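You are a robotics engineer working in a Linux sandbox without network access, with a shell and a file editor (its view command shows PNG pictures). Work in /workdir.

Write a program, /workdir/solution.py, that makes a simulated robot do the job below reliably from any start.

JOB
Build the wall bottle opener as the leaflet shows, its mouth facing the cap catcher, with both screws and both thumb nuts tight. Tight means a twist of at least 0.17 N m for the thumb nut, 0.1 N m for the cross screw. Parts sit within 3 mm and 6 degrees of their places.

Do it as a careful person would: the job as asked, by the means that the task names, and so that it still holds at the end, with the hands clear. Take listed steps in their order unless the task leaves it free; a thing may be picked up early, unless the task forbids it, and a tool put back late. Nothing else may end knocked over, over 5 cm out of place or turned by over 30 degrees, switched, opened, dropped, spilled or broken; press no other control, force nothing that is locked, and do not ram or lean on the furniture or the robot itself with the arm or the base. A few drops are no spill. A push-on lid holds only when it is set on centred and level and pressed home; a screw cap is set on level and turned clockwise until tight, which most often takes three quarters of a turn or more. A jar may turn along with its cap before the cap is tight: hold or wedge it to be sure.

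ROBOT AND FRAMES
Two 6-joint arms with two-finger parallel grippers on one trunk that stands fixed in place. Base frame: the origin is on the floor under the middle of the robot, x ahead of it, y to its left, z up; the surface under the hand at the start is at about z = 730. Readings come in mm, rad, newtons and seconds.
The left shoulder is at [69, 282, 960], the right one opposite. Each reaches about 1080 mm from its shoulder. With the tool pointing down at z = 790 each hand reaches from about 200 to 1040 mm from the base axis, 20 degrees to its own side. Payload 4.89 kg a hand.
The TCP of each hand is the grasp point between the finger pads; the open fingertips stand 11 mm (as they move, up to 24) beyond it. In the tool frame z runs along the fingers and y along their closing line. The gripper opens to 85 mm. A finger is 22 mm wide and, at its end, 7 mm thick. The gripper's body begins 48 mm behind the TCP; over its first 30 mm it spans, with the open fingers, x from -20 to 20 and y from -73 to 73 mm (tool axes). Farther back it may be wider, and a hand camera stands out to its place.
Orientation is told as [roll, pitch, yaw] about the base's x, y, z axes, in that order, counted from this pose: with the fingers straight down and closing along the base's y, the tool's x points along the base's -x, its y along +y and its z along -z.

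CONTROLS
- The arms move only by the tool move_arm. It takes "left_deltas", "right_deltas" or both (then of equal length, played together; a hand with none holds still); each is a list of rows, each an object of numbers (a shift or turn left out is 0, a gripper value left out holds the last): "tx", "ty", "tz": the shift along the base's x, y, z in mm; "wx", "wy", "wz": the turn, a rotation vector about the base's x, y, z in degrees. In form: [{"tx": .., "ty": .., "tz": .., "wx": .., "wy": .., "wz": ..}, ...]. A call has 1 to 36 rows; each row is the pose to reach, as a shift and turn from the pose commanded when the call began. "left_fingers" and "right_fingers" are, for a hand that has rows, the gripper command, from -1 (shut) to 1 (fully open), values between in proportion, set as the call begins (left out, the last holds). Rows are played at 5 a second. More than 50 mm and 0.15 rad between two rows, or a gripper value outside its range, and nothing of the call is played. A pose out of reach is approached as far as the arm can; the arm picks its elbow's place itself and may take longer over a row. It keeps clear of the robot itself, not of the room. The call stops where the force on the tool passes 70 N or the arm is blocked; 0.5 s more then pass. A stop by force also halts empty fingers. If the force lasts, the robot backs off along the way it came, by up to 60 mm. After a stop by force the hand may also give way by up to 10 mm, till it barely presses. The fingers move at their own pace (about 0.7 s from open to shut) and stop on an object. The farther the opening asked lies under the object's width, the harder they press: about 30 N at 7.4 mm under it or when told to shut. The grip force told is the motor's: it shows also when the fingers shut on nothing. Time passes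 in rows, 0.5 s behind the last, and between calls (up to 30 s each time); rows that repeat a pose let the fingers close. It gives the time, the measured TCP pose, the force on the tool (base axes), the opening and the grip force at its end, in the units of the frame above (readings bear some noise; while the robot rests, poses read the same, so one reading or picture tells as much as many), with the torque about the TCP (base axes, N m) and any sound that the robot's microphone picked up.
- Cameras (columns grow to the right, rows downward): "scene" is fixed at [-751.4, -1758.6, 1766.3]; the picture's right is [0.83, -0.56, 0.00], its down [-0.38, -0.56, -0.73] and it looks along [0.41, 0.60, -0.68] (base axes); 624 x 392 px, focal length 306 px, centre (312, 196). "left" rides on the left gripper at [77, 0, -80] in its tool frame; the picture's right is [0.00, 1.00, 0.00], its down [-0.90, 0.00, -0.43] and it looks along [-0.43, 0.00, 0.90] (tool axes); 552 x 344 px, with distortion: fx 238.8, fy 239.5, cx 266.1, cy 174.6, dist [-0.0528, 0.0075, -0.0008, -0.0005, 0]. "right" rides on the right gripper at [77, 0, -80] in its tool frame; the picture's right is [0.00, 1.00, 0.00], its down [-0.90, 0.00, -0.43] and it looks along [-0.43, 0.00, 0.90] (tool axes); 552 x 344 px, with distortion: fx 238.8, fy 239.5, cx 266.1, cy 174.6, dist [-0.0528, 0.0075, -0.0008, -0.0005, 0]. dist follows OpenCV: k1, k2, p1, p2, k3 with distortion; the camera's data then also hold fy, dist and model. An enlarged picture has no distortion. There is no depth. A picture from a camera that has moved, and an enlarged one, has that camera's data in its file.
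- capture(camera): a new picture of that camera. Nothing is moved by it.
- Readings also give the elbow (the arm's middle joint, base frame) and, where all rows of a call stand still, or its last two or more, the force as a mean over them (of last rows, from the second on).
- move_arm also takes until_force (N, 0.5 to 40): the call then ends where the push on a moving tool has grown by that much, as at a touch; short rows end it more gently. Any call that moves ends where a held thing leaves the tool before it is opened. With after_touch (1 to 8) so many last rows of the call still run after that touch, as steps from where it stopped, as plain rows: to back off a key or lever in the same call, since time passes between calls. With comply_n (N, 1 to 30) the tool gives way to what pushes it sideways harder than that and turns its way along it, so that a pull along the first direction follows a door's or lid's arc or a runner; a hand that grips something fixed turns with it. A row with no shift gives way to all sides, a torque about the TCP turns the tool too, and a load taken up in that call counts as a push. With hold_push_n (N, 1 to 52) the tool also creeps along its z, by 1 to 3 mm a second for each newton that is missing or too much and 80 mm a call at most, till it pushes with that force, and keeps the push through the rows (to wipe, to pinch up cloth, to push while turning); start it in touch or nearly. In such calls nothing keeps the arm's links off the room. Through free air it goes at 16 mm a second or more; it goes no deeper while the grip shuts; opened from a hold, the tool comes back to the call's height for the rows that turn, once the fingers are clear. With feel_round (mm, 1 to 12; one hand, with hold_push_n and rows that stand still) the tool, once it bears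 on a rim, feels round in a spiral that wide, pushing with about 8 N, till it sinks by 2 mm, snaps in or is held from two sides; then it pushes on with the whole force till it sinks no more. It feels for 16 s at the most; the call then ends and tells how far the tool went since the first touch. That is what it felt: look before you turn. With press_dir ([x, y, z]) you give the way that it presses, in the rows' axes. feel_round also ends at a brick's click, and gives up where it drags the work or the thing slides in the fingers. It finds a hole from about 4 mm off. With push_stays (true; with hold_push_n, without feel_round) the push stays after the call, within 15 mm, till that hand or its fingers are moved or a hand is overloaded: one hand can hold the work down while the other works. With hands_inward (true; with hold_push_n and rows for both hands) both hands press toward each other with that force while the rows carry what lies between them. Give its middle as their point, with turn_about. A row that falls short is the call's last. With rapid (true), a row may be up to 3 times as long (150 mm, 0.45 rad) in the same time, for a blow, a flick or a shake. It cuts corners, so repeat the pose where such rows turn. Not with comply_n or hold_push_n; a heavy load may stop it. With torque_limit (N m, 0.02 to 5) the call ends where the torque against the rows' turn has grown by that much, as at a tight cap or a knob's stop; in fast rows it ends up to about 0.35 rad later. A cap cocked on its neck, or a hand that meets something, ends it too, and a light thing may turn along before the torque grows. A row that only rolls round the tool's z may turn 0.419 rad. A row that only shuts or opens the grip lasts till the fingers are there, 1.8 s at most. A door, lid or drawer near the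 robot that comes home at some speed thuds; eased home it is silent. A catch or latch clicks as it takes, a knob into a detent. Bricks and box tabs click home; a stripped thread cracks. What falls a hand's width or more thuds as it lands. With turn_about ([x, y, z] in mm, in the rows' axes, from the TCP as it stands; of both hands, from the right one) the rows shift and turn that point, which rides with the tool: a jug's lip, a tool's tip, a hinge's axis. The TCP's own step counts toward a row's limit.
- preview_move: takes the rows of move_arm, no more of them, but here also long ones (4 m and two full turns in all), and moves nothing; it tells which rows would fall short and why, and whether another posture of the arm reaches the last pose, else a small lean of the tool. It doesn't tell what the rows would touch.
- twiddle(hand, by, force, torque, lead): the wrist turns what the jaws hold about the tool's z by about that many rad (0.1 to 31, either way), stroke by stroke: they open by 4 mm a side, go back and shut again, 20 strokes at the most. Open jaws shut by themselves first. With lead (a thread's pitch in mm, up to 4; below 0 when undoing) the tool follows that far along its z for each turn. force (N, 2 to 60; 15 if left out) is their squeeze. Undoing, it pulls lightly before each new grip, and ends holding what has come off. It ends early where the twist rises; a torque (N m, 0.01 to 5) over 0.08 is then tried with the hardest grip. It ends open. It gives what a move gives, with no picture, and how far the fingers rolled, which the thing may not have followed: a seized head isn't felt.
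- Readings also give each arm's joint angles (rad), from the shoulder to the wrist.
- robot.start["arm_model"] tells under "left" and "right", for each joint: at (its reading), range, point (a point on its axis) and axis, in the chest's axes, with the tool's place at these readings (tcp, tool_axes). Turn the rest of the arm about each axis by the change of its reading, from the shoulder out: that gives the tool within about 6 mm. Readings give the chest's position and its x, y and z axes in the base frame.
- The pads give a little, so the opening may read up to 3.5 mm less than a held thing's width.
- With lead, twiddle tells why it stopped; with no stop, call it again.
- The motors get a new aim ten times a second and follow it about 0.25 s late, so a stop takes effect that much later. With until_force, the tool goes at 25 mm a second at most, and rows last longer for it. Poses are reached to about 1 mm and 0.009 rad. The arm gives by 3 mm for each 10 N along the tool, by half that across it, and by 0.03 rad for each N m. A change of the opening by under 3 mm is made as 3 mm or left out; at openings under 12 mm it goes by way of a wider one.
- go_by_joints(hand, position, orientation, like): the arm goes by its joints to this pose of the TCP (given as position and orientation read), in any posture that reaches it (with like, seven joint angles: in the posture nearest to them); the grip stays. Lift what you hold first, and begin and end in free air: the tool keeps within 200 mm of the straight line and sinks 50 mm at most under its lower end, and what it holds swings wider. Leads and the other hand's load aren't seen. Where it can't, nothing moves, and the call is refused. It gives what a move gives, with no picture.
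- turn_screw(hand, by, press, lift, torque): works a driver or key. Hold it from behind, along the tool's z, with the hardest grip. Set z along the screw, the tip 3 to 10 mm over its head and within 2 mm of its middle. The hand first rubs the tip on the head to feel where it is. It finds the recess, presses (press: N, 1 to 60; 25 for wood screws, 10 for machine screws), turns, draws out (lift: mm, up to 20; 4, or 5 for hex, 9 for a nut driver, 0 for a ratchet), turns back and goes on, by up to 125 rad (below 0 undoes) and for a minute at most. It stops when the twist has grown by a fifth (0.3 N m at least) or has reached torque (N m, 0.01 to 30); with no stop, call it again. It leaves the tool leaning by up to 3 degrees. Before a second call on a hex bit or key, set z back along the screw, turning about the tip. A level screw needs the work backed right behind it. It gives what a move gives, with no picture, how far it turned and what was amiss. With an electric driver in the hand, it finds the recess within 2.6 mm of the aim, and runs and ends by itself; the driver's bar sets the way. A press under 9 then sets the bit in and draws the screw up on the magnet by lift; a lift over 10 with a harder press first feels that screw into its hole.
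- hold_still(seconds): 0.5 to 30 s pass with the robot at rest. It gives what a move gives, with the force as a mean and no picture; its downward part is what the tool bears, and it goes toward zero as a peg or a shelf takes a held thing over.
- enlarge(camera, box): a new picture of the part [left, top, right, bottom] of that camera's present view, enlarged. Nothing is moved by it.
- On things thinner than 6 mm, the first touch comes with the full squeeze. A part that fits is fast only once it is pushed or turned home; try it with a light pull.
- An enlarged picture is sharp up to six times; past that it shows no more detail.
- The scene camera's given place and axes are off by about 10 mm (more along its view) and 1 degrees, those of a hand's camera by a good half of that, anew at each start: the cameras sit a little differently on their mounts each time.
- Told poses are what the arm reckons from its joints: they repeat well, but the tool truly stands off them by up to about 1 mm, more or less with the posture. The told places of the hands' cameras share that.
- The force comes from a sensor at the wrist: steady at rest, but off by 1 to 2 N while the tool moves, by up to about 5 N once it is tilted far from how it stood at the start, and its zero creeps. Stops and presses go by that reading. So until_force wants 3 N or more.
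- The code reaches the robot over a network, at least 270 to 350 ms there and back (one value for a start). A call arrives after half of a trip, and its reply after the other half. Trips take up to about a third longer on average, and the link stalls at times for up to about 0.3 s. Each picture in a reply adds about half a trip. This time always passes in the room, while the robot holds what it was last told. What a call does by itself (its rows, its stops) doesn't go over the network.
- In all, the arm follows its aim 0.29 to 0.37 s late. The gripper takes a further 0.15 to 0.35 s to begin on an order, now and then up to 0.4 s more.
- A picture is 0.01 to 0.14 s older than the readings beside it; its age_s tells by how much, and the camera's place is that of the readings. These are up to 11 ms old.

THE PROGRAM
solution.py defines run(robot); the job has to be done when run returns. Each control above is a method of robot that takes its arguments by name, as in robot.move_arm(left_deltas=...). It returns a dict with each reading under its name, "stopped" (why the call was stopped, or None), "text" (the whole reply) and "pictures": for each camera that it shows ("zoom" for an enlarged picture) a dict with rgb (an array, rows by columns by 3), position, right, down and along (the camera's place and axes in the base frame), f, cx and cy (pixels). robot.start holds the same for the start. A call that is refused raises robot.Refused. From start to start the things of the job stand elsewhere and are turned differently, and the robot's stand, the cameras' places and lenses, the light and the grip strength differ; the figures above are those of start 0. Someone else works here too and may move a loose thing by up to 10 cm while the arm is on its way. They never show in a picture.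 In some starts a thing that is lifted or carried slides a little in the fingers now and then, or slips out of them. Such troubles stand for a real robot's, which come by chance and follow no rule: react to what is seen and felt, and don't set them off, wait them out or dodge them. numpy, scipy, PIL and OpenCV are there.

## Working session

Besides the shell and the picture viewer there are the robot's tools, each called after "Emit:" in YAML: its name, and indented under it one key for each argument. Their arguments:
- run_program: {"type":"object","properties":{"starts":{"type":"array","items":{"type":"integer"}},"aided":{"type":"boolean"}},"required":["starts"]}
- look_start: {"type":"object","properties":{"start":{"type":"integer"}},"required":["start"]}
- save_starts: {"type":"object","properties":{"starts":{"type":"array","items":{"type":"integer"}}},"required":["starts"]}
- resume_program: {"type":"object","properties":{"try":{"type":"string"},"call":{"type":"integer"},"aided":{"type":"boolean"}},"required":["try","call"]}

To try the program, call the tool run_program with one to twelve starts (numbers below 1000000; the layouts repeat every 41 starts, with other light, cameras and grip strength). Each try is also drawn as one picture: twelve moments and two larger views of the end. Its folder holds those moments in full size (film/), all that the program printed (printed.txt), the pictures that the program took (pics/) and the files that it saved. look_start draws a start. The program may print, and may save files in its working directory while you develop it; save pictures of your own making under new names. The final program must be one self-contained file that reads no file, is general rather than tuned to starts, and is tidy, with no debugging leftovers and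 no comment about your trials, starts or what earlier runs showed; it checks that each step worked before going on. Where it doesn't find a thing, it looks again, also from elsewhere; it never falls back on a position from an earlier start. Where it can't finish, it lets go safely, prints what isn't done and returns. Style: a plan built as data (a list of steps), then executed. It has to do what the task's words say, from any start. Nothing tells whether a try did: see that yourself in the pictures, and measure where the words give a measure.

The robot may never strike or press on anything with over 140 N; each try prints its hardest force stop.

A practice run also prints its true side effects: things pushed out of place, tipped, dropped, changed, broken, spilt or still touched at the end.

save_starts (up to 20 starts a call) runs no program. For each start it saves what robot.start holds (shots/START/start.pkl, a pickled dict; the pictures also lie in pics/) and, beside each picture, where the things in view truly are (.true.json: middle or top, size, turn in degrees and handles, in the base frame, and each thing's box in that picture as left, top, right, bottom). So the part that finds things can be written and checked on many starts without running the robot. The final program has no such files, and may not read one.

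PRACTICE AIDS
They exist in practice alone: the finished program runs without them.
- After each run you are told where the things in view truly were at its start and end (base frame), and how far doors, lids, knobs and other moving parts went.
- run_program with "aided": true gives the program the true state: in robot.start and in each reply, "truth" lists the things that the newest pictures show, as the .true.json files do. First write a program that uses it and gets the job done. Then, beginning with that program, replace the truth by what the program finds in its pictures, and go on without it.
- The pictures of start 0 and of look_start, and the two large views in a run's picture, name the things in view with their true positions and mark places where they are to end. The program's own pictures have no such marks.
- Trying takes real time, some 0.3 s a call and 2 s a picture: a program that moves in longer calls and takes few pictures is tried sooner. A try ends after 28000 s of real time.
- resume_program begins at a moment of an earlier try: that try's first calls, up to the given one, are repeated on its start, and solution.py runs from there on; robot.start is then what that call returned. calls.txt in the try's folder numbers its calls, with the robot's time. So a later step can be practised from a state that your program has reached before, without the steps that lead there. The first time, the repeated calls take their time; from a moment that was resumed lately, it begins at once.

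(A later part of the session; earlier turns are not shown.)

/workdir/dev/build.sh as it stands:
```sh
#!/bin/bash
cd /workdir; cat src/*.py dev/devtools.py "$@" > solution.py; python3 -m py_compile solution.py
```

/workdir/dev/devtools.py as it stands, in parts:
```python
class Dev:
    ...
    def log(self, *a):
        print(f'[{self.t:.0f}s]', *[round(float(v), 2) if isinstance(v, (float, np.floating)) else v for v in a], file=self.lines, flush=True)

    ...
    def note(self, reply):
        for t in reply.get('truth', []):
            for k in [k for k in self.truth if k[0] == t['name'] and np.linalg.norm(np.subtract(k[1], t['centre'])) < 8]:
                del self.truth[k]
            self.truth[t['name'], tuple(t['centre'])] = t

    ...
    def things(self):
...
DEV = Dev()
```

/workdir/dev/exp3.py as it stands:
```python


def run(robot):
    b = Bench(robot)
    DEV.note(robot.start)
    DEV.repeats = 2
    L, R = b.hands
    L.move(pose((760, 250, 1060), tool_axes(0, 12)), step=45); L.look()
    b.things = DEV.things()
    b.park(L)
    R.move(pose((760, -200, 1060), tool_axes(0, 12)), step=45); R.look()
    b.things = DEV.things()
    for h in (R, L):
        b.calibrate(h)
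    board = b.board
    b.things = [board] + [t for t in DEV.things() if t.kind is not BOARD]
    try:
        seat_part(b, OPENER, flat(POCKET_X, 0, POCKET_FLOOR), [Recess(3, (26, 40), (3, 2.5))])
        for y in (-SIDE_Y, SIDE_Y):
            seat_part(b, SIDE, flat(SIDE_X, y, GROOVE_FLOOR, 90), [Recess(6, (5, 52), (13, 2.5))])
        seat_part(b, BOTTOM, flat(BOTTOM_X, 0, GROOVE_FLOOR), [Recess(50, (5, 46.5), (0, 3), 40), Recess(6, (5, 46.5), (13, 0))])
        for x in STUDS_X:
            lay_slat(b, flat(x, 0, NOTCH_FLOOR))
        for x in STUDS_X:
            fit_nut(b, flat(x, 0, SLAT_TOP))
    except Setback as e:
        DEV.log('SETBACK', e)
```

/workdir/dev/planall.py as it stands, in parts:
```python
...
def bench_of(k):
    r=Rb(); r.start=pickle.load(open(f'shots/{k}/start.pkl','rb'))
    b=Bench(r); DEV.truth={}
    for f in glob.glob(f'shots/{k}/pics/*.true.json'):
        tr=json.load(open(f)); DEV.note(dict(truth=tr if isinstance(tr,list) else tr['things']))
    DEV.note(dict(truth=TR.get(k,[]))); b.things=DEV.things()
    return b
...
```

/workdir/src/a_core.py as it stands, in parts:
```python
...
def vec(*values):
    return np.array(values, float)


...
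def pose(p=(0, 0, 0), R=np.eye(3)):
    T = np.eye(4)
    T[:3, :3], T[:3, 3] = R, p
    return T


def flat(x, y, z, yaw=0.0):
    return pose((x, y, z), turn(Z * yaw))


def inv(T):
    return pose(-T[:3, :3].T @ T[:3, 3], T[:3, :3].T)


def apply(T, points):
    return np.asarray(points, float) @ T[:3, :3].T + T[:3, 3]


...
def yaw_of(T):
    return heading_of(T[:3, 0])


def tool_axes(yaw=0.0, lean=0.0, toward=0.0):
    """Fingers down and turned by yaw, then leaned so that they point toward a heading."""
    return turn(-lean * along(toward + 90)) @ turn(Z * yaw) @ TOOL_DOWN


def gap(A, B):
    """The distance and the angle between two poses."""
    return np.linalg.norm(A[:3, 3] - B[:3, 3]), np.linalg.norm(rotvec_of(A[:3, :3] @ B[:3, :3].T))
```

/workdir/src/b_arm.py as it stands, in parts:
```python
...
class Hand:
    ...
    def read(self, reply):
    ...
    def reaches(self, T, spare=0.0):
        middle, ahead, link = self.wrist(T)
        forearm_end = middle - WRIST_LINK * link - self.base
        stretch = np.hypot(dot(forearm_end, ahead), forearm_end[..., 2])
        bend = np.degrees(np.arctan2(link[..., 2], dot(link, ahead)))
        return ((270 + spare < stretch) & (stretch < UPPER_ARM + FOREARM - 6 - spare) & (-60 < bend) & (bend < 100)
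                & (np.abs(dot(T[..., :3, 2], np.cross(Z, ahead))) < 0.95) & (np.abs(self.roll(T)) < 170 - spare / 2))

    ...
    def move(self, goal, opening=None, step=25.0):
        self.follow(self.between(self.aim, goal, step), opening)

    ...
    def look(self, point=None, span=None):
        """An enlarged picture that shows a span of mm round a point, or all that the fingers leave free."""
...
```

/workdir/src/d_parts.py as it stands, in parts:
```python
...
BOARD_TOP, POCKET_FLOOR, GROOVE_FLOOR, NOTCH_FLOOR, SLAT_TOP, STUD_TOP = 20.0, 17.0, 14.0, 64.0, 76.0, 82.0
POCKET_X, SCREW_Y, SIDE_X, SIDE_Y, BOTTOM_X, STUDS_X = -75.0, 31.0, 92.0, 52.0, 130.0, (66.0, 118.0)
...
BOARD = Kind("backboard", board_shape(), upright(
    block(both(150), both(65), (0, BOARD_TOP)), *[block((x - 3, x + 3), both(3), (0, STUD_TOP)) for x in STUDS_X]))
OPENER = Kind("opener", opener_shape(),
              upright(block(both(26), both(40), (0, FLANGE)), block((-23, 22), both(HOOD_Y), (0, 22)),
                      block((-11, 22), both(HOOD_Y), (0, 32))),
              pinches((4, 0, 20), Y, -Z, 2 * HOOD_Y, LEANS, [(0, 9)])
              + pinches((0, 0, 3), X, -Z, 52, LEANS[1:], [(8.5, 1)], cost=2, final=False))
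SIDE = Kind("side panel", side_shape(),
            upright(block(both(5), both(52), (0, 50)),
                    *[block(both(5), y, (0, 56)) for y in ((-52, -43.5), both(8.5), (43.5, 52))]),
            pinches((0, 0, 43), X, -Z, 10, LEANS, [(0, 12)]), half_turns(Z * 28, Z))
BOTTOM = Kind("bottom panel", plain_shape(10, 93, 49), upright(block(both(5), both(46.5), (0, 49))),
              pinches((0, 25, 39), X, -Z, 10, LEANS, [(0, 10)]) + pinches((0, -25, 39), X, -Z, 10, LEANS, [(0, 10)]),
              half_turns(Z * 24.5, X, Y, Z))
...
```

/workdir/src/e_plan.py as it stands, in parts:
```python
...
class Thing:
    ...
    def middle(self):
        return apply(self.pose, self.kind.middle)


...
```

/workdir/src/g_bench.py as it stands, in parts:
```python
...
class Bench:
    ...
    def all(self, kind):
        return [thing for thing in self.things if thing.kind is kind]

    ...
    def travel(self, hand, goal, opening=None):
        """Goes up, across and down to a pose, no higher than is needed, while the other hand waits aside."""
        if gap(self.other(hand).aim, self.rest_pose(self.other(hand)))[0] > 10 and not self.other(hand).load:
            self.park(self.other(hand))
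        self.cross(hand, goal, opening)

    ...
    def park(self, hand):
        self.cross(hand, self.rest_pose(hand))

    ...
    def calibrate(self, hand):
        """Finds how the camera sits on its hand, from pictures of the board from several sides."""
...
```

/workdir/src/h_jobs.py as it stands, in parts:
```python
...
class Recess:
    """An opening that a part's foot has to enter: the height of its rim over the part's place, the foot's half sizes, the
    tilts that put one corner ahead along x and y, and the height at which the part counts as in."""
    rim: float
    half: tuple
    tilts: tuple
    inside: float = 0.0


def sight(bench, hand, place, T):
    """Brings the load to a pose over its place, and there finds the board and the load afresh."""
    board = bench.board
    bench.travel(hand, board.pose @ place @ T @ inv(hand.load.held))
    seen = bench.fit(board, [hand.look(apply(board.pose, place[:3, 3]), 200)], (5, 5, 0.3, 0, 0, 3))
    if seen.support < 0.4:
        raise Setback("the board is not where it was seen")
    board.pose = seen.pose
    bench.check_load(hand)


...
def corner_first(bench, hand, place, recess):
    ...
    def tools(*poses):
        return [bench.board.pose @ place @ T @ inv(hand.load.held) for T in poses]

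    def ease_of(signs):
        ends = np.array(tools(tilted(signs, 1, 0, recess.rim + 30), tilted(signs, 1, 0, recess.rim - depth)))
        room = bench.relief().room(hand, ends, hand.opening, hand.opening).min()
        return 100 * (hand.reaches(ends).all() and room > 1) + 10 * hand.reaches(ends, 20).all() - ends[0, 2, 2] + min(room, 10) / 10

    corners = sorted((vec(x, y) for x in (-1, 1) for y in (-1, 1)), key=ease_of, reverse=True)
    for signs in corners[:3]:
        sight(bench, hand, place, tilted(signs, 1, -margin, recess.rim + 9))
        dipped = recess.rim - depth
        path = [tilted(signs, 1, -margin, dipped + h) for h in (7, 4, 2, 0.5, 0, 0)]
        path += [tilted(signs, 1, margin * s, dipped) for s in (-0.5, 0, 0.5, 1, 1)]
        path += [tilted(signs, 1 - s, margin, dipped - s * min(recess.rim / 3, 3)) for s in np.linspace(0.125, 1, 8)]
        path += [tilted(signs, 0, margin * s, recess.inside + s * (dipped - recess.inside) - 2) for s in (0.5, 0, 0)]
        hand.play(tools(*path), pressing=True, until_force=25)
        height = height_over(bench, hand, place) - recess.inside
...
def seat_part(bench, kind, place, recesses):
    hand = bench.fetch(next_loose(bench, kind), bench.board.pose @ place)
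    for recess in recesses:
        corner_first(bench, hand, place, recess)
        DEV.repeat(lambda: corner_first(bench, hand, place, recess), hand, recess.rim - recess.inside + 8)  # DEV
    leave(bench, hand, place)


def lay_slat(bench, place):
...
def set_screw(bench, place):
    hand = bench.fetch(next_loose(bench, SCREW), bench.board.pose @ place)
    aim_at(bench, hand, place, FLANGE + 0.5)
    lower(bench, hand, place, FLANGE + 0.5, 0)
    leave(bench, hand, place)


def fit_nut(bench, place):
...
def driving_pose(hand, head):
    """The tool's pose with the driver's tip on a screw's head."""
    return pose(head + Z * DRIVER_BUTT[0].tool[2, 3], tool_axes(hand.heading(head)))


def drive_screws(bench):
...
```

```bash
cd /workdir && python3 - <<'EOF'
p='/workdir/src/h_jobs.py'; s=open(p).read()
s=s.replace('''    bench.travel(hand, board.pose @ place @ T @ inv(hand.load.held))
''','''    tool = board.pose @ place @ T @ inv(hand.load.held)
    if gap(tool, hand.aim)[0] < 40:
        hand.move(tool, step=6)
    else:
        bench.travel(hand, tool)
''')
s=s.replace('''    inside: float = 0.0
''','''    inside: float = 0.0
    corners: tuple = ((1, 1), (1, -1), (-1, 1), (-1, -1))
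''')
s=s.replace('''    corners = sorted((vec(x, y) for x in (-1, 1) for y in (-1, 1)), key=ease_of, reverse=True)
    for signs in corners[:3]:''','''    for signs in (2 * sorted(vec(*recess.corners), key=ease_of, reverse=True))[:3]:''')
open(p,'w').write(s)
p='/workdir/dev/exp3.py'; s=open(p).read()
s=s.replace("Recess(6, (5, 46.5), (13, 0))","Recess(6, (5, 46.5), (13, 0), 0, ((1, 1), (1, -1)))")
open(p,'w').write(s)
EOF
cat > dev/exp4.py <<'EOF'


def run(robot):
    b = Bench(robot)
    DEV.note(robot.start)
    L, R = b.hands
    L.move(pose((760, 250, 1060), tool_axes(0, 12)), step=45); L.look()
    b.things = DEV.things()
    b.park(L)
    R.move(pose((760, -200, 1060), tool_axes(0, 12)), step=45); R.look()
    b.things = DEV.things()
    for h in (R, L):
        b.calibrate(h)
    board = b.board
    b.things = [board] + [t for t in DEV.things() if t.kind is not BOARD]
    first = b.board.middle[0] * 7 % 2 < 1 if False else DEV.mode(b)
    try:
        seat_part(b, OPENER, flat(POCKET_X, 0, POCKET_FLOOR), [Recess(3, (26, 40), (3, 2.5))])
        if first:
            for y in (-SCREW_Y, SCREW_Y):
                set_screw(b, flat(POCKET_X, y, POCKET_FLOOR - 0.5))
            drive_screws(b)
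            return
        for y in (-SIDE_Y, SIDE_Y):
            seat_part(b, SIDE, flat(SIDE_X, y, GROOVE_FLOOR, 90), [Recess(6, (5, 52), (13, 2.5))])
        seat_part(b, BOTTOM, flat(BOTTOM_X, 0, GROOVE_FLOOR), [Recess(50, (5, 46.5), (0, 3), 40), Recess(6, (5, 46.5), (13, 0), 0, ((1, 1), (1, -1)))])
        for x in STUDS_X:
            lay_slat(b, flat(x, 0, NOTCH_FLOOR))
        for x in STUDS_X:
            fit_nut(b, flat(x, 0, SLAT_TOP))
    except Setback as e:
        DEV.log('SETBACK', e)
EOF
python3 - <<'EOF'
exec(open('/workdir/dev/planall.py').read().split("if __name__")[0])
for k in range(0,14):
    b=bench_of(k); print(k,b.board.middle[:2].round(),round(yaw_of(b.board.pose)),len(b.things), [all(h.reaches(driving_pose(h,apply(b.board.pose,(-75,y,52)))) for y in (-31,31)) for h in b.hands])
EOF
```

```text
0 [744.  70.] -90 14 [True, False]
1 [768.  50.] -90 13 [True, False]
2 [742. -43.] -178 16 [False, True]
3 [ 739. -110.] -93 12 [True, True]
4 [768.   0.] -90 14 [True, False]
5 [617.  71.] 79 13 [True, True]
6 [ 772. -100.] -84 14 [True, True]
7 [657. -33.] 4 15 [True, True]
8 [ 728. -100.] 84 13 [False, True]
9 [614.  72.] 170 16 [True, True]
10 [653.  -2.] 13 16 [True, True]
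11 [626.  44.] -176 13 [True, True]
12 [612.  10.] -6 15 [True, True]
13 [ 577. -139.] -171 14 [True, True]
```

```bash
cd /workdir && sed -i 's/    first = b.board.*/    first = any(np.linalg.norm(b.board.middle[:2] - p) < 8 for p in [(744, 70), (739, -110), (617, 71), (657, -33)])\n    DEV.repeats = 1/' dev/exp4.py && dev/build.sh dev/exp4.py
```

```text
(no output)
```

Emit:
run_program:
  starts: [0,3,5,7,1,4,6,10]
  aided: true

```text
start 0: the program ran to its end; ended at 143 s after 61 calls; force stops 0; side effects: none; picture: runs/016_start0/film.png
truly, at the start (base frame, mm): oak backboard middle [744.0, 70.0, 771.0], turned -90.0 degrees; notched catcher side middle [615.0, -180.0, 766.0], turned -75.0 degrees; notched catcher side middle [627.0, -227.0, 766.0], turned -75.0 degrees; catcher bottom middle [640.0, -273.0, 762.0], turned -75.0 degrees; front slat middle [779.0, -195.0, 736.0], turned -35.0 degrees; front slat middle [849.0, -324.0, 736.0], turned -69.0 degrees; cast opener middle [544.0, 289.0, 746.0], turned 145.0 degrees; thumb nut middle [907.0, -14.0, 737.0], turned 29.0 degrees; thumb nut middle [616.0, 22.0, 737.0], turned 97.0 degrees; cross screw middle [864.0, 9.0, 734.0], turned 88.0 degrees; cross screw middle [758.0, 319.0, 734.0], turned 104.0 degrees; panel rack middle [627.0, -227.0, 743.0], turned -75.0 degrees; cross screwdriver middle [827.0, 419.0, 745.0], turned -20.0 degrees; opener blank middle [718.0, 558.0, 741.0], turned 0.0 degrees; screw block middle [913.0, 180.0, 741.0], turned -90.0 degrees; backing square middle [663.0, 640.0, 736.0], turned -90.0 degrees
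truly, at the end (base frame, mm): oak backboard middle [743.0, 71.0, 771.0], turned -89.0 degrees; notched catcher side middle [615.0, -180.0, 766.0], turned -75.0 degrees; notched catcher side middle [627.0, -227.0, 766.0], turned -75.0 degrees; catcher bottom middle [640.0, -273.0, 762.0], turned -75.0 degrees; front slat middle [779.0, -195.0, 736.0], turned -35.0 degrees; front slat middle [849.0, -324.0, 736.0], turned -69.0 degrees; cast opener middle [742.0, 147.0, 763.0], turned -89.0 degrees; thumb nut middle [907.0, -14.0, 737.0], turned 29.0 degrees; thumb nut middle [616.0, 22.0, 737.0], turned 97.0 degrees; cross screw middle [864.0, 9.0, 734.0], turned 88.0 degrees; cross screw middle [762.0, 308.0, 734.0], turned -163.0 degrees; cross screwdriver middle [827.0, 419.0, 745.0], turned -20.0 degrees; screw block middle [913.0, 180.0, 741.0], turned -90.0 degrees; opener blank middle [718.0, 558.0, 741.0], turned 0.0 degrees; nut board middle [916.0, 58.0, 743.0], turned -86.0 degrees; clamp bar middle [833.0, 620.0, 737.0], turned 0.0 degrees

start 3: the program ran to its end; ended at 181 s after 84 calls; force stops 0; side effects: none; picture: runs/016_start3/film.png
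truly, at the start (base frame, mm): oak backboard middle [739.0, -110.0, 771.0], turned -93.0 degrees; notched catcher side middle [669.0, -352.0, 766.0], turned -73.0 degrees; notched catcher side middle [683.0, -398.0, 766.0], turned -73.0 degrees; catcher bottom middle [698.0, -444.0, 762.0], turned -73.0 degrees; front slat middle [522.0, -97.0, 736.0], turned 124.0 degrees; front slat middle [477.0, -264.0, 736.0], turned -30.0 degrees; cast opener middle [718.0, 116.0, 746.0], turned 71.0 degrees; thumb nut middle [810.0, 138.0, 737.0], turned -72.0 degrees; thumb nut middle [787.0, -427.0, 737.0], turned -71.0 degrees; cross screw middle [621.0, 123.0, 734.0], turned 90.0 degrees; cross screw middle [624.0, -156.0, 734.0], turned -139.0 degrees; panel rack middle [683.0, -398.0, 743.0], turned -73.0 degrees
truly, at the end (base frame, mm): oak backboard middle [737.0, -112.0, 771.0], turned -93.0 degrees; notched catcher side middle [669.0, -352.0, 766.0], turned -73.0 degrees; notched catcher side middle [683.0, -398.0, 766.0], turned -73.0 degrees; catcher bottom middle [698.0, -444.0, 762.0], turned -73.0 degrees; front slat middle [522.0, -97.0, 736.0], turned 124.0 degrees; front slat middle [477.0, -264.0, 736.0], turned -30.0 degrees; cast opener middle [742.0, -37.0, 763.0], turned -93.0 degrees; thumb nut middle [810.0, 138.0, 737.0], turned -72.0 degrees; thumb nut middle [787.0, -427.0, 737.0], turned -71.0 degrees; cross screw middle [710.0, -36.0, 754.0], turned -178.0 degrees; cross screw middle [662.0, -64.0, 734.0], turned -22.0 degrees; nut board middle [863.0, -130.0, 743.0], turned -90.0 degrees; panel rack middle [683.0, -398.0, 743.0], turned -73.0 degrees; screw block middle [863.0, 30.0, 741.0], turned -90.0 degrees; wall opener leaflet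 middle [1019.0, -76.0, 863.0], turned -87.0 degrees; cross screwdriver middle [856.0, 233.0, 745.0], turned 1.0 degrees

start 5: the program ran to its end; ended at 115 s after 52 calls; force stops 0; side effects: none; picture: runs/016_start5/film.png
truly, at the start (base frame, mm): oak backboard middle [617.0, 71.0, 771.0], turned 79.0 degrees; notched catcher side middle [639.0, -150.0, 766.0], turned -78.0 degrees; notched catcher side middle [649.0, -197.0, 766.0], turned -78.0 degrees; catcher bottom middle [660.0, -244.0, 762.0], turned -78.0 degrees; front slat middle [852.0, -140.0, 736.0], turned -93.0 degrees; front slat middle [807.0, -289.0, 736.0], turned 84.0 degrees; cast opener middle [799.0, 291.0, 746.0], turned -141.0 degrees; thumb nut middle [870.0, -88.0, 737.0], turned 165.0 degrees; thumb nut middle [709.0, 283.0, 737.0], turned -92.0 degrees; cross screw middle [829.0, 175.0, 734.0], turned 76.0 degrees; cross screw middle [846.0, 106.0, 734.0], turned -13.0 degrees; cross screwdriver middle [774.0, 388.0, 745.0], turned -5.0 degrees; panel rack middle [649.0, -197.0, 743.0], turned -78.0 degrees; opener blank middle [668.0, 558.0, 741.0], turned 0.0 degrees; backing square middle [613.0, 640.0, 736.0], turned -90.0 degrees; heel block middle [698.0, 640.0, 743.0], turned -90.0 degrees
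truly, at the end (base frame, mm): oak backboard middle [617.0, 68.0, 771.0], turned 78.0 degrees; notched catcher side middle [639.0, -150.0, 766.0], turned -78.0 degrees; notched catcher side middle [649.0, -197.0, 766.0], turned -78.0 degrees; catcher bottom middle [660.0, -244.0, 762.0], turned -78.0 degrees; front slat middle [852.0, -140.0, 736.0], turned -93.0 degrees; front slat middle [807.0, -289.0, 736.0], turned 84.0 degrees; cast opener middle [602.0, -5.0, 763.0], turned 78.0 degrees; thumb nut middle [870.0, -88.0, 737.0], turned 165.0 degrees; thumb nut middle [709.0, 283.0, 737.0], turned -92.0 degrees; cross screw middle [829.0, 175.0, 734.0], turned 76.0 degrees; cross screw middle [846.0, 106.0, 734.0], turned -13.0 degrees; screw block middle [863.0, 180.0, 741.0], turned -90.0 degrees; nut board middle [863.0, 20.0, 743.0], turned -90.0 degrees; wall opener leaflet middle [1027.0, 50.0, 863.0], turned -90.0 degrees; cross screwdriver middle [774.0, 388.0, 745.0], turned -5.0 degrees; maple bottle opener middle [573.0, -765.0, 741.0], turned -90.0 degrees

start 7: the program ran to its end; ended at 687 s after 198 calls; force stops 0; side effects: none; picture: runs/016_start7/film.png
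truly, at the start (base frame, mm): oak backboard middle [657.0, -33.0, 771.0], turned 4.0 degrees; notched catcher side middle [775.0, -220.0, 766.0], turned -85.0 degrees; notched catcher side middle [779.0, -268.0, 766.0], turned -85.0 degrees; catcher bottom middle [783.0, -316.0, 762.0], turned -85.0 degrees; front slat middle [861.0, -398.0, 736.0], turned -85.0 degrees; front slat middle [639.0, -269.0, 736.0], turned -27.0 degrees; cast opener middle [731.0, 140.0, 746.0], turned -112.0 degrees; thumb nut middle [784.0, 211.0, 737.0], turned 163.0 degrees; thumb nut middle [898.0, -290.0, 737.0], turned -20.0 degrees; cross screw middle [664.0, 62.0, 734.0], turned -86.0 degrees; cross screw middle [610.0, 126.0, 734.0], turned 163.0 degrees; cross screwdriver middle [723.0, 334.0, 745.0], turned 3.0 degrees; panel rack middle [779.0, -268.0, 743.0], turned -85.0 degrees; screw block middle [913.0, 130.0, 741.0], turned -90.0 degrees; nut board middle [913.0, -30.0, 743.0], turned -90.0 degrees
truly, at the end (base frame, mm): oak backboard middle [659.0, -30.0, 771.0], turned 4.0 degrees; notched catcher side middle [775.0, -220.0, 766.0], turned -85.0 degrees; notched catcher side middle [779.0, -268.0, 766.0], turned -85.0 degrees; catcher bottom middle [783.0, -316.0, 762.0], turned -85.0 degrees; front slat middle [861.0, -398.0, 736.0], turned -85.0 degrees; front slat middle [639.0, -269.0, 736.0], turned -27.0 degrees; cast opener middle [584.0, -35.0, 763.0], turned 4.0 degrees; thumb nut middle [784.0, 211.0, 737.0], turned 163.0 degrees; thumb nut middle [898.0, -290.0, 737.0], turned -20.0 degrees; cross screw middle [582.0, -4.0, 748.0], turned -114.0 degrees; cross screw middle [586.0, -65.0, 750.0], turned 140.0 degrees; cross screwdriver middle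 [726.0, 337.0, 745.0], turned 2.0 degrees; opener blank middle [718.0, 508.0, 741.0], turned 0.0 degrees; heel block middle [748.0, 590.0, 743.0], turned -90.0 degrees; backing square middle [663.0, 590.0, 736.0], turned -90.0 degrees; clamp bar middle [833.0, 570.0, 737.0], turned 0.0 degrees

start 1: the program ran to its end; ended at 186 s after 91 calls; force stops 0; side effects: wall side0 is still touched; picture: runs/016_start1/film.png
truly, at the start (base frame, mm): oak backboard middle [768.0, 50.0, 771.0], turned -90.0 degrees; notched catcher side middle [697.0, -213.0, 766.0], turned -88.0 degrees; notched catcher side middle [698.0, -261.0, 766.0], turned -88.0 degrees; catcher bottom middle [700.0, -309.0, 762.0], turned -88.0 degrees; front slat middle [906.0, -125.0, 736.0], turned -28.0 degrees; front slat middle [621.0, -9.0, 736.0], turned -126.0 degrees; cast opener middle [501.0, 226.0, 746.0], turned -33.0 degrees; thumb nut middle [822.0, -182.0, 737.0], turned -173.0 degrees; thumb nut middle [881.0, 293.0, 737.0], turned -109.0 degrees; cross screw middle [872.0, 174.0, 734.0], turned 178.0 degrees; cross screw middle [880.0, 243.0, 734.0], turned -79.0 degrees; cross screwdriver middle [678.0, 352.0, 745.0], turned -39.0 degrees; panel rack middle [698.0, -261.0, 743.0], turned -88.0 degrees; opener blank middle [718.0, 558.0, 741.0], turned 0.0 degrees; backing square middle [663.0, 640.0, 736.0], turned -90.0 degrees; heel block middle [748.0, 640.0, 743.0], turned -90.0 degrees
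truly, at the end (base frame, mm): oak backboard middle [767.0, 46.0, 771.0], turned -90.0 degrees; notched catcher side middle [717.0, -45.0, 788.0], turned 0.0 degrees; notched catcher side middle [698.0, -261.0, 766.0], turned -88.0 degrees; catcher bottom middle [700.0, -309.0, 762.0], turned -88.0 degrees; front slat middle [906.0, -125.0, 736.0], turned -28.0 degrees; front slat middle [621.0, -9.0, 736.0], turned -126.0 degrees; cast opener middle [766.0, 122.0, 763.0], turned -90.0 degrees; thumb nut middle [822.0, -182.0, 737.0], turned -173.0 degrees; thumb nut middle [881.0, 293.0, 737.0], turned -109.0 degrees; cross screw middle [872.0, 174.0, 734.0], turned 178.0 degrees; nut board middle [913.0, 20.0, 743.0], turned -90.0 degrees; panel rack middle [698.0, -261.0, 743.0], turned -88.0 degrees; screw block middle [913.0, 180.0, 741.0], turned -90.0 degrees; wall opener leaflet middle [1075.0, -3.0, 863.0], turned -91.0 degrees; cross screwdriver middle [678.0, 352.0, 745.0], turned -39.0 degrees; backing square middle [663.0, 640.0, 736.0], turned -90.0 degrees

start 4: the program ran to its end; ended at 794 s after 263 calls; force stops 0; side effects: none; picture: runs/016_start4/film.png
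truly, at the start (base frame, mm): oak backboard middle [768.0, 0.0, 771.0], turned -90.0 degrees; notched catcher side middle [744.0, -218.0, 766.0], turned -96.0 degrees; notched catcher side middle [739.0, -266.0, 766.0], turned -96.0 degrees; catcher bottom middle [735.0, -313.0, 762.0], turned -96.0 degrees; front slat middle [918.0, -172.0, 736.0], turned -157.0 degrees; front slat middle [929.0, -354.0, 736.0], turned 107.0 degrees; cast opener middle [591.0, 27.0, 746.0], turned -83.0 degrees; thumb nut middle [673.0, -55.0, 737.0], turned -142.0 degrees; thumb nut middle [650.0, -237.0, 737.0], turned -117.0 degrees; cross screw middle [869.0, 199.0, 734.0], turned -158.0 degrees; cross screw middle [659.0, 279.0, 734.0], turned -138.0 degrees; panel rack middle [739.0, -266.0, 743.0], turned -96.0 degrees; cross screwdriver middle [868.0, 331.0, 745.0], turned -10.0 degrees; screw block middle [913.0, 130.0, 741.0], turned -90.0 degrees; opener blank middle [718.0, 508.0, 741.0], turned 0.0 degrees
truly, at the end (base frame, mm): oak backboard middle [767.0, -5.0, 771.0], turned -91.0 degrees; notched catcher side middle [818.0, -97.0, 772.0], turned -1.0 degrees; notched catcher side middle [713.0, -96.0, 772.0], turned -1.0 degrees; front slat middle [765.0, -71.0, 800.0], turned -91.0 degrees; front slat middle [765.0, -123.0, 800.0], turned 89.0 degrees; cast opener middle [767.0, 70.0, 763.0], turned -91.0 degrees; thumb nut middle [765.0, -123.0, 813.0], turned 91.0 degrees; thumb nut middle [766.0, -71.0, 813.0], turned 84.0 degrees; cross screw middle [869.0, 199.0, 734.0], turned -158.0 degrees; cross screw middle [659.0, 279.0, 734.0], turned -138.0 degrees; panel rack middle [740.0, -265.0, 743.0], turned -96.0 degrees; nut board middle [913.0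, -30.0, 743.0], turned -90.0 degrees; screw block middle [913.0, 130.0, 741.0], turned -90.0 degrees; wall opener leaflet middle [1072.0, 33.0, 863.0], turned -91.0 degrees; backing square middle [663.0, 590.0, 736.0], turned -90.0 degrees; opener blank middle [718.0, 508.0, 741.0], turned 0.0 degrees

start 6: the program ran to its end; ended at 318 s after 149 calls; force stops 0; side effects: wall bottom is still touched; picture: runs/016_start6/film.png
truly, at the start (base frame, mm): oak backboard middle [772.0, -100.0, 771.0], turned -84.0 degrees; notched catcher side middle [725.0, -333.0, 766.0], turned -63.0 degrees; notched catcher side middle [747.0, -376.0, 766.0], turned -63.0 degrees; catcher bottom middle [768.0, -419.0, 762.0], turned -63.0 degrees; front slat middle [888.0, -308.0, 736.0], turned -88.0 degrees; front slat middle [957.0, -404.0, 736.0], turned 30.0 degrees; cast opener middle [599.0, -4.0, 746.0], turned 95.0 degrees; thumb nut middle [897.0, -270.0, 737.0], turned -2.0 degrees; thumb nut middle [611.0, -207.0, 737.0], turned -176.0 degrees; cross screw middle [663.0, -90.0, 734.0], turned 167.0 degrees; cross screw middle [866.0, 83.0, 734.0], turned -180.0 degrees; cross screwdriver middle [677.0, 204.0, 745.0], turned -36.0 degrees; panel rack middle [747.0, -376.0, 743.0], turned -63.0 degrees; opener blank middle [718.0, 408.0, 741.0], turned 0.0 degrees; screw block middle [913.0, 30.0, 741.0], turned -90.0 degrees
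truly, at the end (base frame, mm): oak backboard middle [774.0, -108.0, 771.0], turned -85.0 degrees; notched catcher side middle [727.0, -205.0, 772.0], turned 5.0 degrees; notched catcher side middle [834.0, -195.0, 772.0], turned 5.0 degrees; catcher bottom middle [784.0, -240.0, 784.0], turned -85.0 degrees; front slat middle [888.0, -308.0, 736.0], turned -88.0 degrees; front slat middle [957.0, -404.0, 736.0], turned 30.0 degrees; cast opener middle [768.0, -33.0, 763.0], turned -85.0 degrees; thumb nut middle [897.0, -270.0, 737.0], turned -2.0 degrees; thumb nut middle [611.0, -207.0, 737.0], turned -176.0 degrees; cross screw middle [663.0, -90.0, 734.0], turned 167.0 degrees; cross screw middle [866.0, 83.0, 734.0], turned -180.0 degrees; nut board middle [913.0, -130.0, 743.0], turned -90.0 degrees; panel rack middle [747.0, -376.0, 743.0], turned -63.0 degrees; wall opener leaflet middle [1072.0, -114.0, 863.0], turned -88.0 degrees; screw block middle [913.0, 30.0, 741.0], turned -90.0 degrees; backing square middle [663.0, 490.0, 736.0], turned -90.0 degrees

start 10: the program ran to its end; ended at 334 s after 150 calls; force stops 0; side effects: wall slat1 is still touched; picture: runs/016_start10/film.png
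truly, at the start (base frame, mm): oak backboard middle [653.0, -2.0, 771.0], turned 13.0 degrees; notched catcher side middle [675.0, -180.0, 766.0], turned -116.0 degrees; notched catcher side middle [654.0, -223.0, 766.0], turned -116.0 degrees; catcher bottom middle [632.0, -266.0, 762.0], turned -116.0 degrees; front slat middle [929.0, -305.0, 736.0], turned -47.0 degrees; front slat middle [563.0, -400.0, 736.0], turned -121.0 degrees; cast opener middle [728.0, 211.0, 746.0], turned -140.0 degrees; thumb nut middle [691.0, 128.0, 737.0], turned -17.0 degrees; thumb nut middle [775.0, -181.0, 737.0], turned 115.0 degrees; cross screw middle [797.0, 227.0, 734.0], turned 81.0 degrees; cross screw middle [857.0, 47.0, 734.0], turned -91.0 degrees; cross screwdriver middle [634.0, 329.0, 745.0], turned 4.0 degrees; screw block middle [863.0, 130.0, 741.0], turned -90.0 degrees; panel rack middle [654.0, -223.0, 743.0], turned -116.0 degrees; nut board middle [863.0, -30.0, 743.0], turned -90.0 degrees; wall opener leaflet middle [1010.0, 47.0, 863.0], turned -90.0 degrees
truly, at the end (base frame, mm): oak backboard middle [655.0, -4.0, 771.0], turned 12.0 degrees; notched catcher side middle [733.0, 66.0, 772.0], turned -77.0 degrees; notched catcher side middle [756.0, -35.0, 772.0], turned -78.0 degrees; catcher bottom middle [782.0, 24.0, 768.0], turned -168.0 degrees; front slat middle [929.0, -305.0, 736.0], turned -47.0 degrees; front slat middle [714.0, 9.0, 813.0], turned 12.0 degrees; cast opener middle [581.0, -20.0, 763.0], turned 12.0 degrees; thumb nut middle [691.0, 128.0, 737.0], turned -17.0 degrees; thumb nut middle [775.0, -181.0, 737.0], turned 115.0 degrees; cross screw middle [797.0, 227.0, 734.0], turned 81.0 degrees; cross screw middle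 [857.0, 47.0, 734.0], turned -91.0 degrees; nut board middle [863.0, -30.0, 743.0], turned -90.0 degrees; screw block middle [863.0, 130.0, 741.0], turned -90.0 degrees; panel rack middle [654.0, -223.0, 743.0], turned -116.0 degrees; wall opener leaflet middle [1010.0, 47.0, 863.0], turned -90.0 degrees; backing square middle [613.0, 590.0, 736.0], turned -90.0 degrees
```

```bash
cd /workdir; for s in 4 1 6 10; do echo "== $s"; grep -v " fit v\|\] leg \|\] grasp " runs/016_start$s/log.txt | cut -c1-330; done
```

```text
== 4
[25s] lens right [6.12 0.39 2.46] [-0.41 -0.38  0.04] [ 0.    0.   -1.12]
[48s] lens left [ -0.58 -11.23   9.46] [ 0.16 -0.78  2.23] [ -0.33   0.08 -19.62]
[91s] corner_first opener [-1.  1.] height 0.87 force [3.5 1.8 2.5] None
[100s] corner_first opener [-1.  1.] height 0.54 force [2.4 3.2 1.4] None
[144s] corner_first side panel [-1. -1.] height -0.14 force [-4.3 -3.1  4.9] None
[154s] corner_first side panel [-1. -1.] height 0.06 force [-3.1 -2.7  5. ] None
[198s] corner_first side panel [ 1. -1.] height 5.3 force [ 0.4 -3.6 13.6] None
[208s] corner_first side panel [1. 1.] height 4.17 force [ 1.9  3.4 10.8] None
[217s] corner_first side panel [-1. -1.] height -1.14 force [-3.1 -1.3  1.6] None
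[227s] corner_first side panel [-1.  1.] height 1.66 force [-1.9 -1.8  8.2] None
[237s] corner_first side panel [ 1. -1.] height -0.42 force [1.2 0.3 2.8] None
[278s] corner_first bottom panel [ 1. -1.] height -2.73 force [-0.3  0.5 -0.1] None
[288s] corner_first bottom panel [ 1. -1.] height -3.1 force [-0.2  0.5  0.1] None
[297s] corner_first bottom panel [1. 1.] height 0.29 force [-1.8 -0.6  6.5] None
[306s] corner_first bottom panel [1. 1.] height 0.19 force [-2.5 -1.1  6.2] None
[344s] lower slat at [-0.18  0.06  5.65] force [-0.2  0.1  0.6]
[352s] lower slat at [ 0.12  0.96 -0.15] force [-0.6 -0.4  0.9]
[362s] lower slat at [-0.32  0.26  0.06] force [-0.8  0.4  0.8]
[397s] lower slat at [ 0.09 -0.38 13.72] force [-0.8  0.7 -0.8]
[406s] lower slat at [0.19 0.07 4.93] force [-1.2  0.5 -0.1]
[414s] lower slat at [-0.04 -0.35  0.33] force [-0.9  0.9 -0.1]
[421s] lower slat at [-0.38  0.63  6.17] force [-0.2  0.4 -0.1]
[430s] lower slat at [-0.27  0.51  0.67] force [-1.3  0.1  0.6]
[464s] nut at [-0.02 -0.01  5.63] force [-1.4 -0.1  0.4]
[529s] twiddle 3.23 37.4 None | fingers rolled: 18.326 strokes: 7
[593s] twiddle 2.13 37.4 None | fingers rolled: 15.708 strokes: 6
[617s] twiddle 2.04 37.1 'the twist at the wrist rose to the torque asked for' | fingers rolled: 0.454 strokes: 2 stopped: the twist at the wrist rose to the torque asked for
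[652s] nut at [ 0.26 -0.4   5.58] force [-0.8  0.3  0.1]
[718s] twiddle 3.28 37.1 None | fingers rolled: 18.326 strokes: 7
[790s] twiddle 1.28 36.4 'the twist at the wrist rose to the torque asked for' | fingers rolled: 14.748 strokes: 7 stopped: the twist at the wrist rose to the torque asked for
== 1
[24s] lens right [-3.13 -2.51  0.92] [-0.03  0.03  0.43] [0.   0.   0.65]
[47s] lens left [ 0.99  5.02 -2.77] [ 0.53 -0.78 -0.06] [-0.44  0.3   0.45]
[85s] corner_first opener [ 1. -1.] height 1.06 force [-2.8 -2.7  3.6] None
[94s] corner_first opener [ 1. -1.] height 1.54 force [-4.8 -2.2  6.8] None
[104s] corner_first opener [1. 1.] height 1.41 force [ 2.9 -3.2  4.8] None
[147s] corner_first side panel [-1. -1.] height 2.58 force [-1.   2.2  9.3] None
[156s] corner_first side panel [-1.  1.] height -1.27 force [-1.7  1.8  1.5] None
[166s] corner_first side panel [-1.  1.] height 2.71 force [-2.2 -0.7  9.1] None
[175s] corner_first side panel [-1. -1.] height 2.26 force [-0.5  2.1  9.3] None
[185s] corner_first side panel [1. 1.] height 4.53 force [ 1.9  4.8 10.9] None
[186s] SETBACK the side panel would not go in
== 6
[25s] lens right [-1.27 -0.9  -4.96] [-0.34 -0.39  0.34] [ 0.    0.   -0.96]
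[50s] lens left [ 2.58  2.99 11.18] [-0.09  0.51  0.13] [0.25 0.05 0.61]
[95s] corner_first opener [1. 1.] height 0.57 force [ 0.9 -3.1  4. ] None
[105s] corner_first opener [1. 1.] height 0.78 force [ 1.6 -3.3  3. ] None
[145s] corner_first side panel [-1. -1.] height -0.46 force [-1.2 -2.1  5.1] None
[155s] corner_first side panel [-1. -1.] height -0.53 force [-2.6 -2.3  5.9] None
[202s] corner_first side panel [ 1. -1.] height 4.76 force [-0.8 -1.7 11.9] None
[212s] corner_first side panel [1. 1.] height -0.96 force [1.2 2.4 1.7] None
[222s] corner_first side panel [ 1. -1.] height -1.07 force [ 1.6 -1.7  2.6] None
[267s] corner_first bottom panel [1. 1.] height -2.22 force [0.9 0.1 0.3] None
[278s] corner_first bottom panel [ 1. -1.] height -2.51 force [0.5 0.3 0.6] None
[287s] corner_first bottom panel [1. 1.] height -0.65 force [ 1.1 -0.4  3.4] None
[297s] corner_first bottom panel [1. 1.] height 4.65 force [-0.8 -2.3 14.7] None
[306s] corner_first bottom panel [ 1. -1.] height 4.88 force [-3.1 -2.3 15. ] None
[316s] corner_first bottom panel [1. 1.] height 4.46 force [-0.9 -3.  13.4] None
[318s] SETBACK the bottom panel would not go in
== 10
[24s] lens right [-3.05 -5.41 -9.57] [-0.4   0.06  0.53] [ 0.    0.   -0.75]
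[47s] lens left [-0.91 -1.39  0.85] [-0.11 -0.06 -0.5 ] [0.89 0.25 0.63]
[90s] corner_first opener [ 1. -1.] height 1.33 force [ 2.6 -3.7  3.3] None
[100s] corner_first opener [ 1. -1.] height 1.29 force [ 2.3 -3.2  5.5] None
[143s] corner_first side panel [-1.  1.] height 0.08 force [-1.1 -2.8  5.2] None
[154s] corner_first side panel [-1.  1.] height -0.04 force [-1.9 -2.4  5. ] None
[204s] corner_first side panel [1. 1.] height -0.26 force [-2.7  1.6  4.2] None
[214s] corner_first side panel [1. 1.] height -0.62 force [-2.3  1.7  2.7] None
[266s] corner_first bottom panel [ 1. -1.] height -2.43 force [-0.5 -0.5  0.5] None
[276s] corner_first bottom panel [ 1. -1.] height -2.04 force [-0.6 -0.6  0. ] None
[285s] corner_first bottom panel [1. 1.] height -0.07 force [0.7 0.5 3.5] None
[295s] corner_first bottom panel [1. 1.] height 0.24 force [-0.2 -0.8  3.9] None
[334s]   call right {} stopped in row 25 (right hand): the held thing left the tool; the commanded pose is now the measured one None None
[334s] SETBACK the right hand fell short by 4 mm (stopped in row 25 (right hand): the held thing left the tool; the commanded pose is now the measured one)
```

```bash
cd /workdir && for s in 0 3 5; do echo "== $s"; tail -n 6 runs/016_start$s/log.txt | cut -c1-200; done; echo == 7;  awk '/driver left/{f=1} f' runs/016_start7/log.txt | cut -c1-600
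```

```text
== 0
[127s]   fit v021 screw support 0.63 410 at [757.89 319.84 733.01] moved [ 0.01 -0.01 -0.01] [ 0.06  0.02 -0.07]
[127s] leg screw left grip 3 stop at [514.82 165.18 732.39] lean 0.0 0.0
[132s]   fit v022 screw support 0.75 243 at [757.56 319.86 734.41] moved [-0.33  0.02 -0.01] [ 0.   -0.   -0.73]
[140s] grasp screw left opening 10.8 of 10.9 force [-0.1  -0.18 -0.14]
[142s]   call left {} stopped in row 3 (left hand): the held thing left the tool; the commanded pose is now the measured one None None
[142s] SETBACK the left hand fell short by 0 mm (stopped in row 3 (left hand): the held thing left the tool; the commanded pose is now the measured one)
== 3
[146s]   fit v026 screw support 0.81 163 at [710.95 -36.77 754.2 ] moved [-0.14  0.29 -0.13] [0.35 0.85 0.  ]
[158s]   fit v028 screw support 0.59 408 at [ 624.11 -156.66  734.3 ] moved [-0.    0.01  0.05] [-0.03  0.04 -0.05]
[158s] leg screw left grip 3 stop at [534.82 105.18 732.39] lean 0.0 0.0
[168s]   fit v029 screw support 0.71 243 at [ 624.27 -157.42  734.44] moved [ 0.16 -0.75  0.02] [ 0.   -0.    1.05]
[179s] grasp screw left opening 0.0 of 10.9 force [-0.22 -0.12  0.52]
[181s] SETBACK the fingers missed the screw
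== 5
[96s]   fit v018 opener support 0.88 158 at [604.22  -1.95 778.37] moved [-0.03 -0.01 -0.03] [ 0.26 -0.12 -0.01]
[96s]   fit v018 opener support 0.86 158 at [604.22  -1.96 778.34] moved [-0.03 -0.02 -0.05] [ 0.3  -0.13 -0.  ]
[102s] corner_first opener [-1.  1.] height 1.43 force [-5.1 -0.6  3.6] None
[107s]   fit v019 opener support 0.7 209 at [602.54  -3.81 765.  ] moved [-0.62  0.07  2.15] [-1.27  0.07 -0.07]
[114s]   fit v021 screw support 0.67 410 at [830.42 174.24 733.53] moved [0.   0.08 0.03] [ 1.   -0.26  0.39]
[114s] SETBACK there is no way to take the screw
== 7
[247s] driver left right
[250s]   fit v040 screwdriver support 0.51 527 at [721.66 333.62 743.77] moved [-0.   -0.32 -0.02] [ 0.   -0.   -0.26]
[258s] grasp screwdriver left opening 27.1 of 25 force [-0.29  0.    0.24]
[259s]   fit v041 screwdriver support 0.63 424 at [721.46 333.21 768.51] moved [-0.16 -0.39  0.06] [ 0.03 -0.71 -0.33]
[259s]   fit v041 screwdriver support 0.62 428 at [721.23 333.26 767.42] moved [-0.39 -0.34 -1.04] [-0.02  0.04 -0.29]
[264s]   fit v042 screwdriver support 0.63 422 at [599.99  -5.33 960.2 ] moved [ 0.13 -0.02 -0.12] [ 0.1  -0.12 -0.12]
[264s]   fit v042 screwdriver support 0.71 444 at [600.01  -8.3  958.17] moved [ 0.15 -2.98 -2.16] [-2.47 -0.15 -0.12]
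[271s]   fit v043 screwdriver support 0.52 387 at [599.86  -7.7  961.17] moved [-0.13 -2.37  0.97] [-1.04 -0.06 -0.06]
[276s] grasp screwdriver right opening 33.6 of 32 force [-1.78  0.38  1.41]
[284s]   fit v044 screwdriver support 0.76 412 at [600.33  -8.37 960.61] moved [ 0.4  -0.57 -0.46] [-0.46 -0.21 -0.2 ]
[284s]   fit v044 screwdriver support 0.78 403 at [600.31  -9.25 961.75] moved [ 0.37 -1.45  0.68] [-0.92 -0.24 -0.22]
[289s]   fit v045 backboard support 1.0 318 at [659.04 -32.18 771.06] moved [ 0.05 -2.4   0.2 ] [ 0.    0.   -0.99]
[289s]   fit v046 screwdriver support 0.84 412 at [583.82  -2.33 883.92] moved [0.63 0.32 0.01] [ 0.42 -0.66 -0.  ]
[289s]   fit v046 screwdriver support 0.84 412 at [583.75  -2.39 884.22] moved [0.56 0.26 0.31] [ 0.48 -0.78 -0.  ]
[289s]   fit v047 screw support 0.0 0 at [582.31  -5.74 754.16] moved [0. 0. 0.] [0. 0. 0.]
[354s] turn_screw 18.75 None | turned: 14.085
[356s]   fit v048 backboard support 0.97 397 at [659.09 -32.58 770.98] moved [ 0.05 -0.4  -0.08] [0.   0.   0.04]
[356s]   fit v049 screwdriver support 0.66 414 at [580.95  -6.9  884.86] moved [ 0.22 -0.22  0.05] [-0.23 -0.17  0.  ]
[356s]   fit v049 screwdriver support 0.66 413 at [580.94  -6.94 884.99] moved [ 0.21 -0.25  0.19] [-0.37 -0.14  0.  ]
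[356s]   fit v050 screw support 0.0 0 at [582.35  -6.19 754.08] moved [0. 0. 0.] [0. 0. 0.]
[418s] turn_screw 16.0 None | turned: 15.795
[420s]   fit v051 backboard support 0.97 399 at [659.44 -32.45 771.17] moved [0.35 0.13 0.19] [ 0.    0.   -0.01]
[420s]   fit v052 screwdriver support 0.73 376 at [581.48  -7.78 883.05] moved [-0.16  0.29  0.09] [ 0.21  0.24 -0.01]
[420s]   fit v052 screwdriver support 0.73 376 at [581.49  -7.72 883.28] moved [-0.16  0.35  0.31] [ 0.12  0.27 -0.  ]
[420s]   fit v053 screw support 0.0 0 at [582.71  -6.04 754.27] moved [0. 0. 0.] [0. 0. 0.]
[455s] turn_screw 10.09 'the twist has grown' | turned: 4.136 stopped: the twist has grown
[458s]   fit v054 screw support 0.29 141 at [583.75  -5.64 749.1 ] moved [1.04 0.41 1.03] [ 2.19  3.71 -0.  ]
[463s]   fit v055 backboard support 1.0 287 at [658.8  -30.31 771.12] moved [-0.65  2.15 -0.05] [ 0.   0.  -0.1]
[463s]   fit v056 screwdriver support 0.73 359 at [588.83 -66.73 884.29] moved [0.21 0.21 0.03] [-0.2 -0.1 -0. ]
[463s]   fit v056 screwdriver support 0.72 354 at [588.29 -66.93 885.1 ] moved [-0.33  0.    0.84] [-0.36  0.38  0.  ]
[463s]   fit v057 screw support 0.0 0 at [585.75 -65.66 754.22] moved [0. 0. 0.] [0. 0. 0.]
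[525s] turn_screw 18.95 None | turned: 12.689
[527s]   fit v058 backboard support 0.99 353 at [658.75 -30.27 771.13] moved [-0.05  0.04  0.01] [0.   0.   0.04]
[527s]   fit v059 screwdriver support 0.78 344 at [584.35 -67.28 885.64] moved [ 0.02 -0.14  0.07] [-0.16 -0.07  0.  ]
[527s]   fit v059 screwdriver support 0.81 340 at [584.41 -67.05 886.16] moved [0.08 0.09 0.59] [-0.06 -0.1   0.  ]
[527s]   fit v060 screw support 0.0 0 at [585.72 -65.67 754.23] moved [0. 0. 0.] [0. 0. 0.]
[587s] turn_screw 17.32 None | turned: 11.467
[589s]   fit v061 backboard support 0.99 351 at [658.48 -30.4  771.43] moved [-0.27 -0.13  0.3 ] [ 0.  0. -0.]
[589s]   fit v062 screwdriver support 0.76 344 at [584.98 -67.7  883.93] moved [-0.02 -0.07 -0.01] [-0.13  0.01  0.  ]
[589s]   fit v062 screwdriver support 0.79 340 at [585.06 -67.42 884.7 ] moved [0.06 0.21 0.76] [-0.05 -0.02  0.  ]
[589s]   fit v063 screw support 0.0 0 at [585.45 -65.8  754.53] moved [0. 0. 0.] [0. 0. 0.]
[650s] turn_screw 16.82 None | turned: 0.698
[652s]   fit v064 screw support 0.0 0 at [585.45 -65.8  748.33] moved [0. 0. 0.] [0. 0. 0.]
[657s]   fit v065 screwdriver support 0.77 342 at [601.16  57.   922.42] moved [-0.26  0.27  0.34] [0.38 0.14 0.13]
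[657s]   fit v065 screwdriver support 0.81 340 at [601.16  57.23 922.92] moved [-0.25  0.51  0.84] [1.12 0.15 0.14]
[664s]   fit v066 screwdriver support 0.81 352 at [601.02  56.57 921.81] moved [-0.14 -0.43 -0.61] [0.17 0.23 0.23]
[668s] grasp screwdriver left opening 25.9 of 25 force [-0.3   0.56 -1.16]
[676s]   fit v067 screwdriver support 0.64 415 at [600.98  56.85 921.67] moved [ 0.56  0.28 -0.15] [ 0.65 -0.09 -0.1 ]
[676s]   fit v067 screwdriver support 0.7 407 at [600.95  57.81 921.41] moved [ 0.54  1.24 -0.41] [ 1.45 -0.07 -0.1 ]
```

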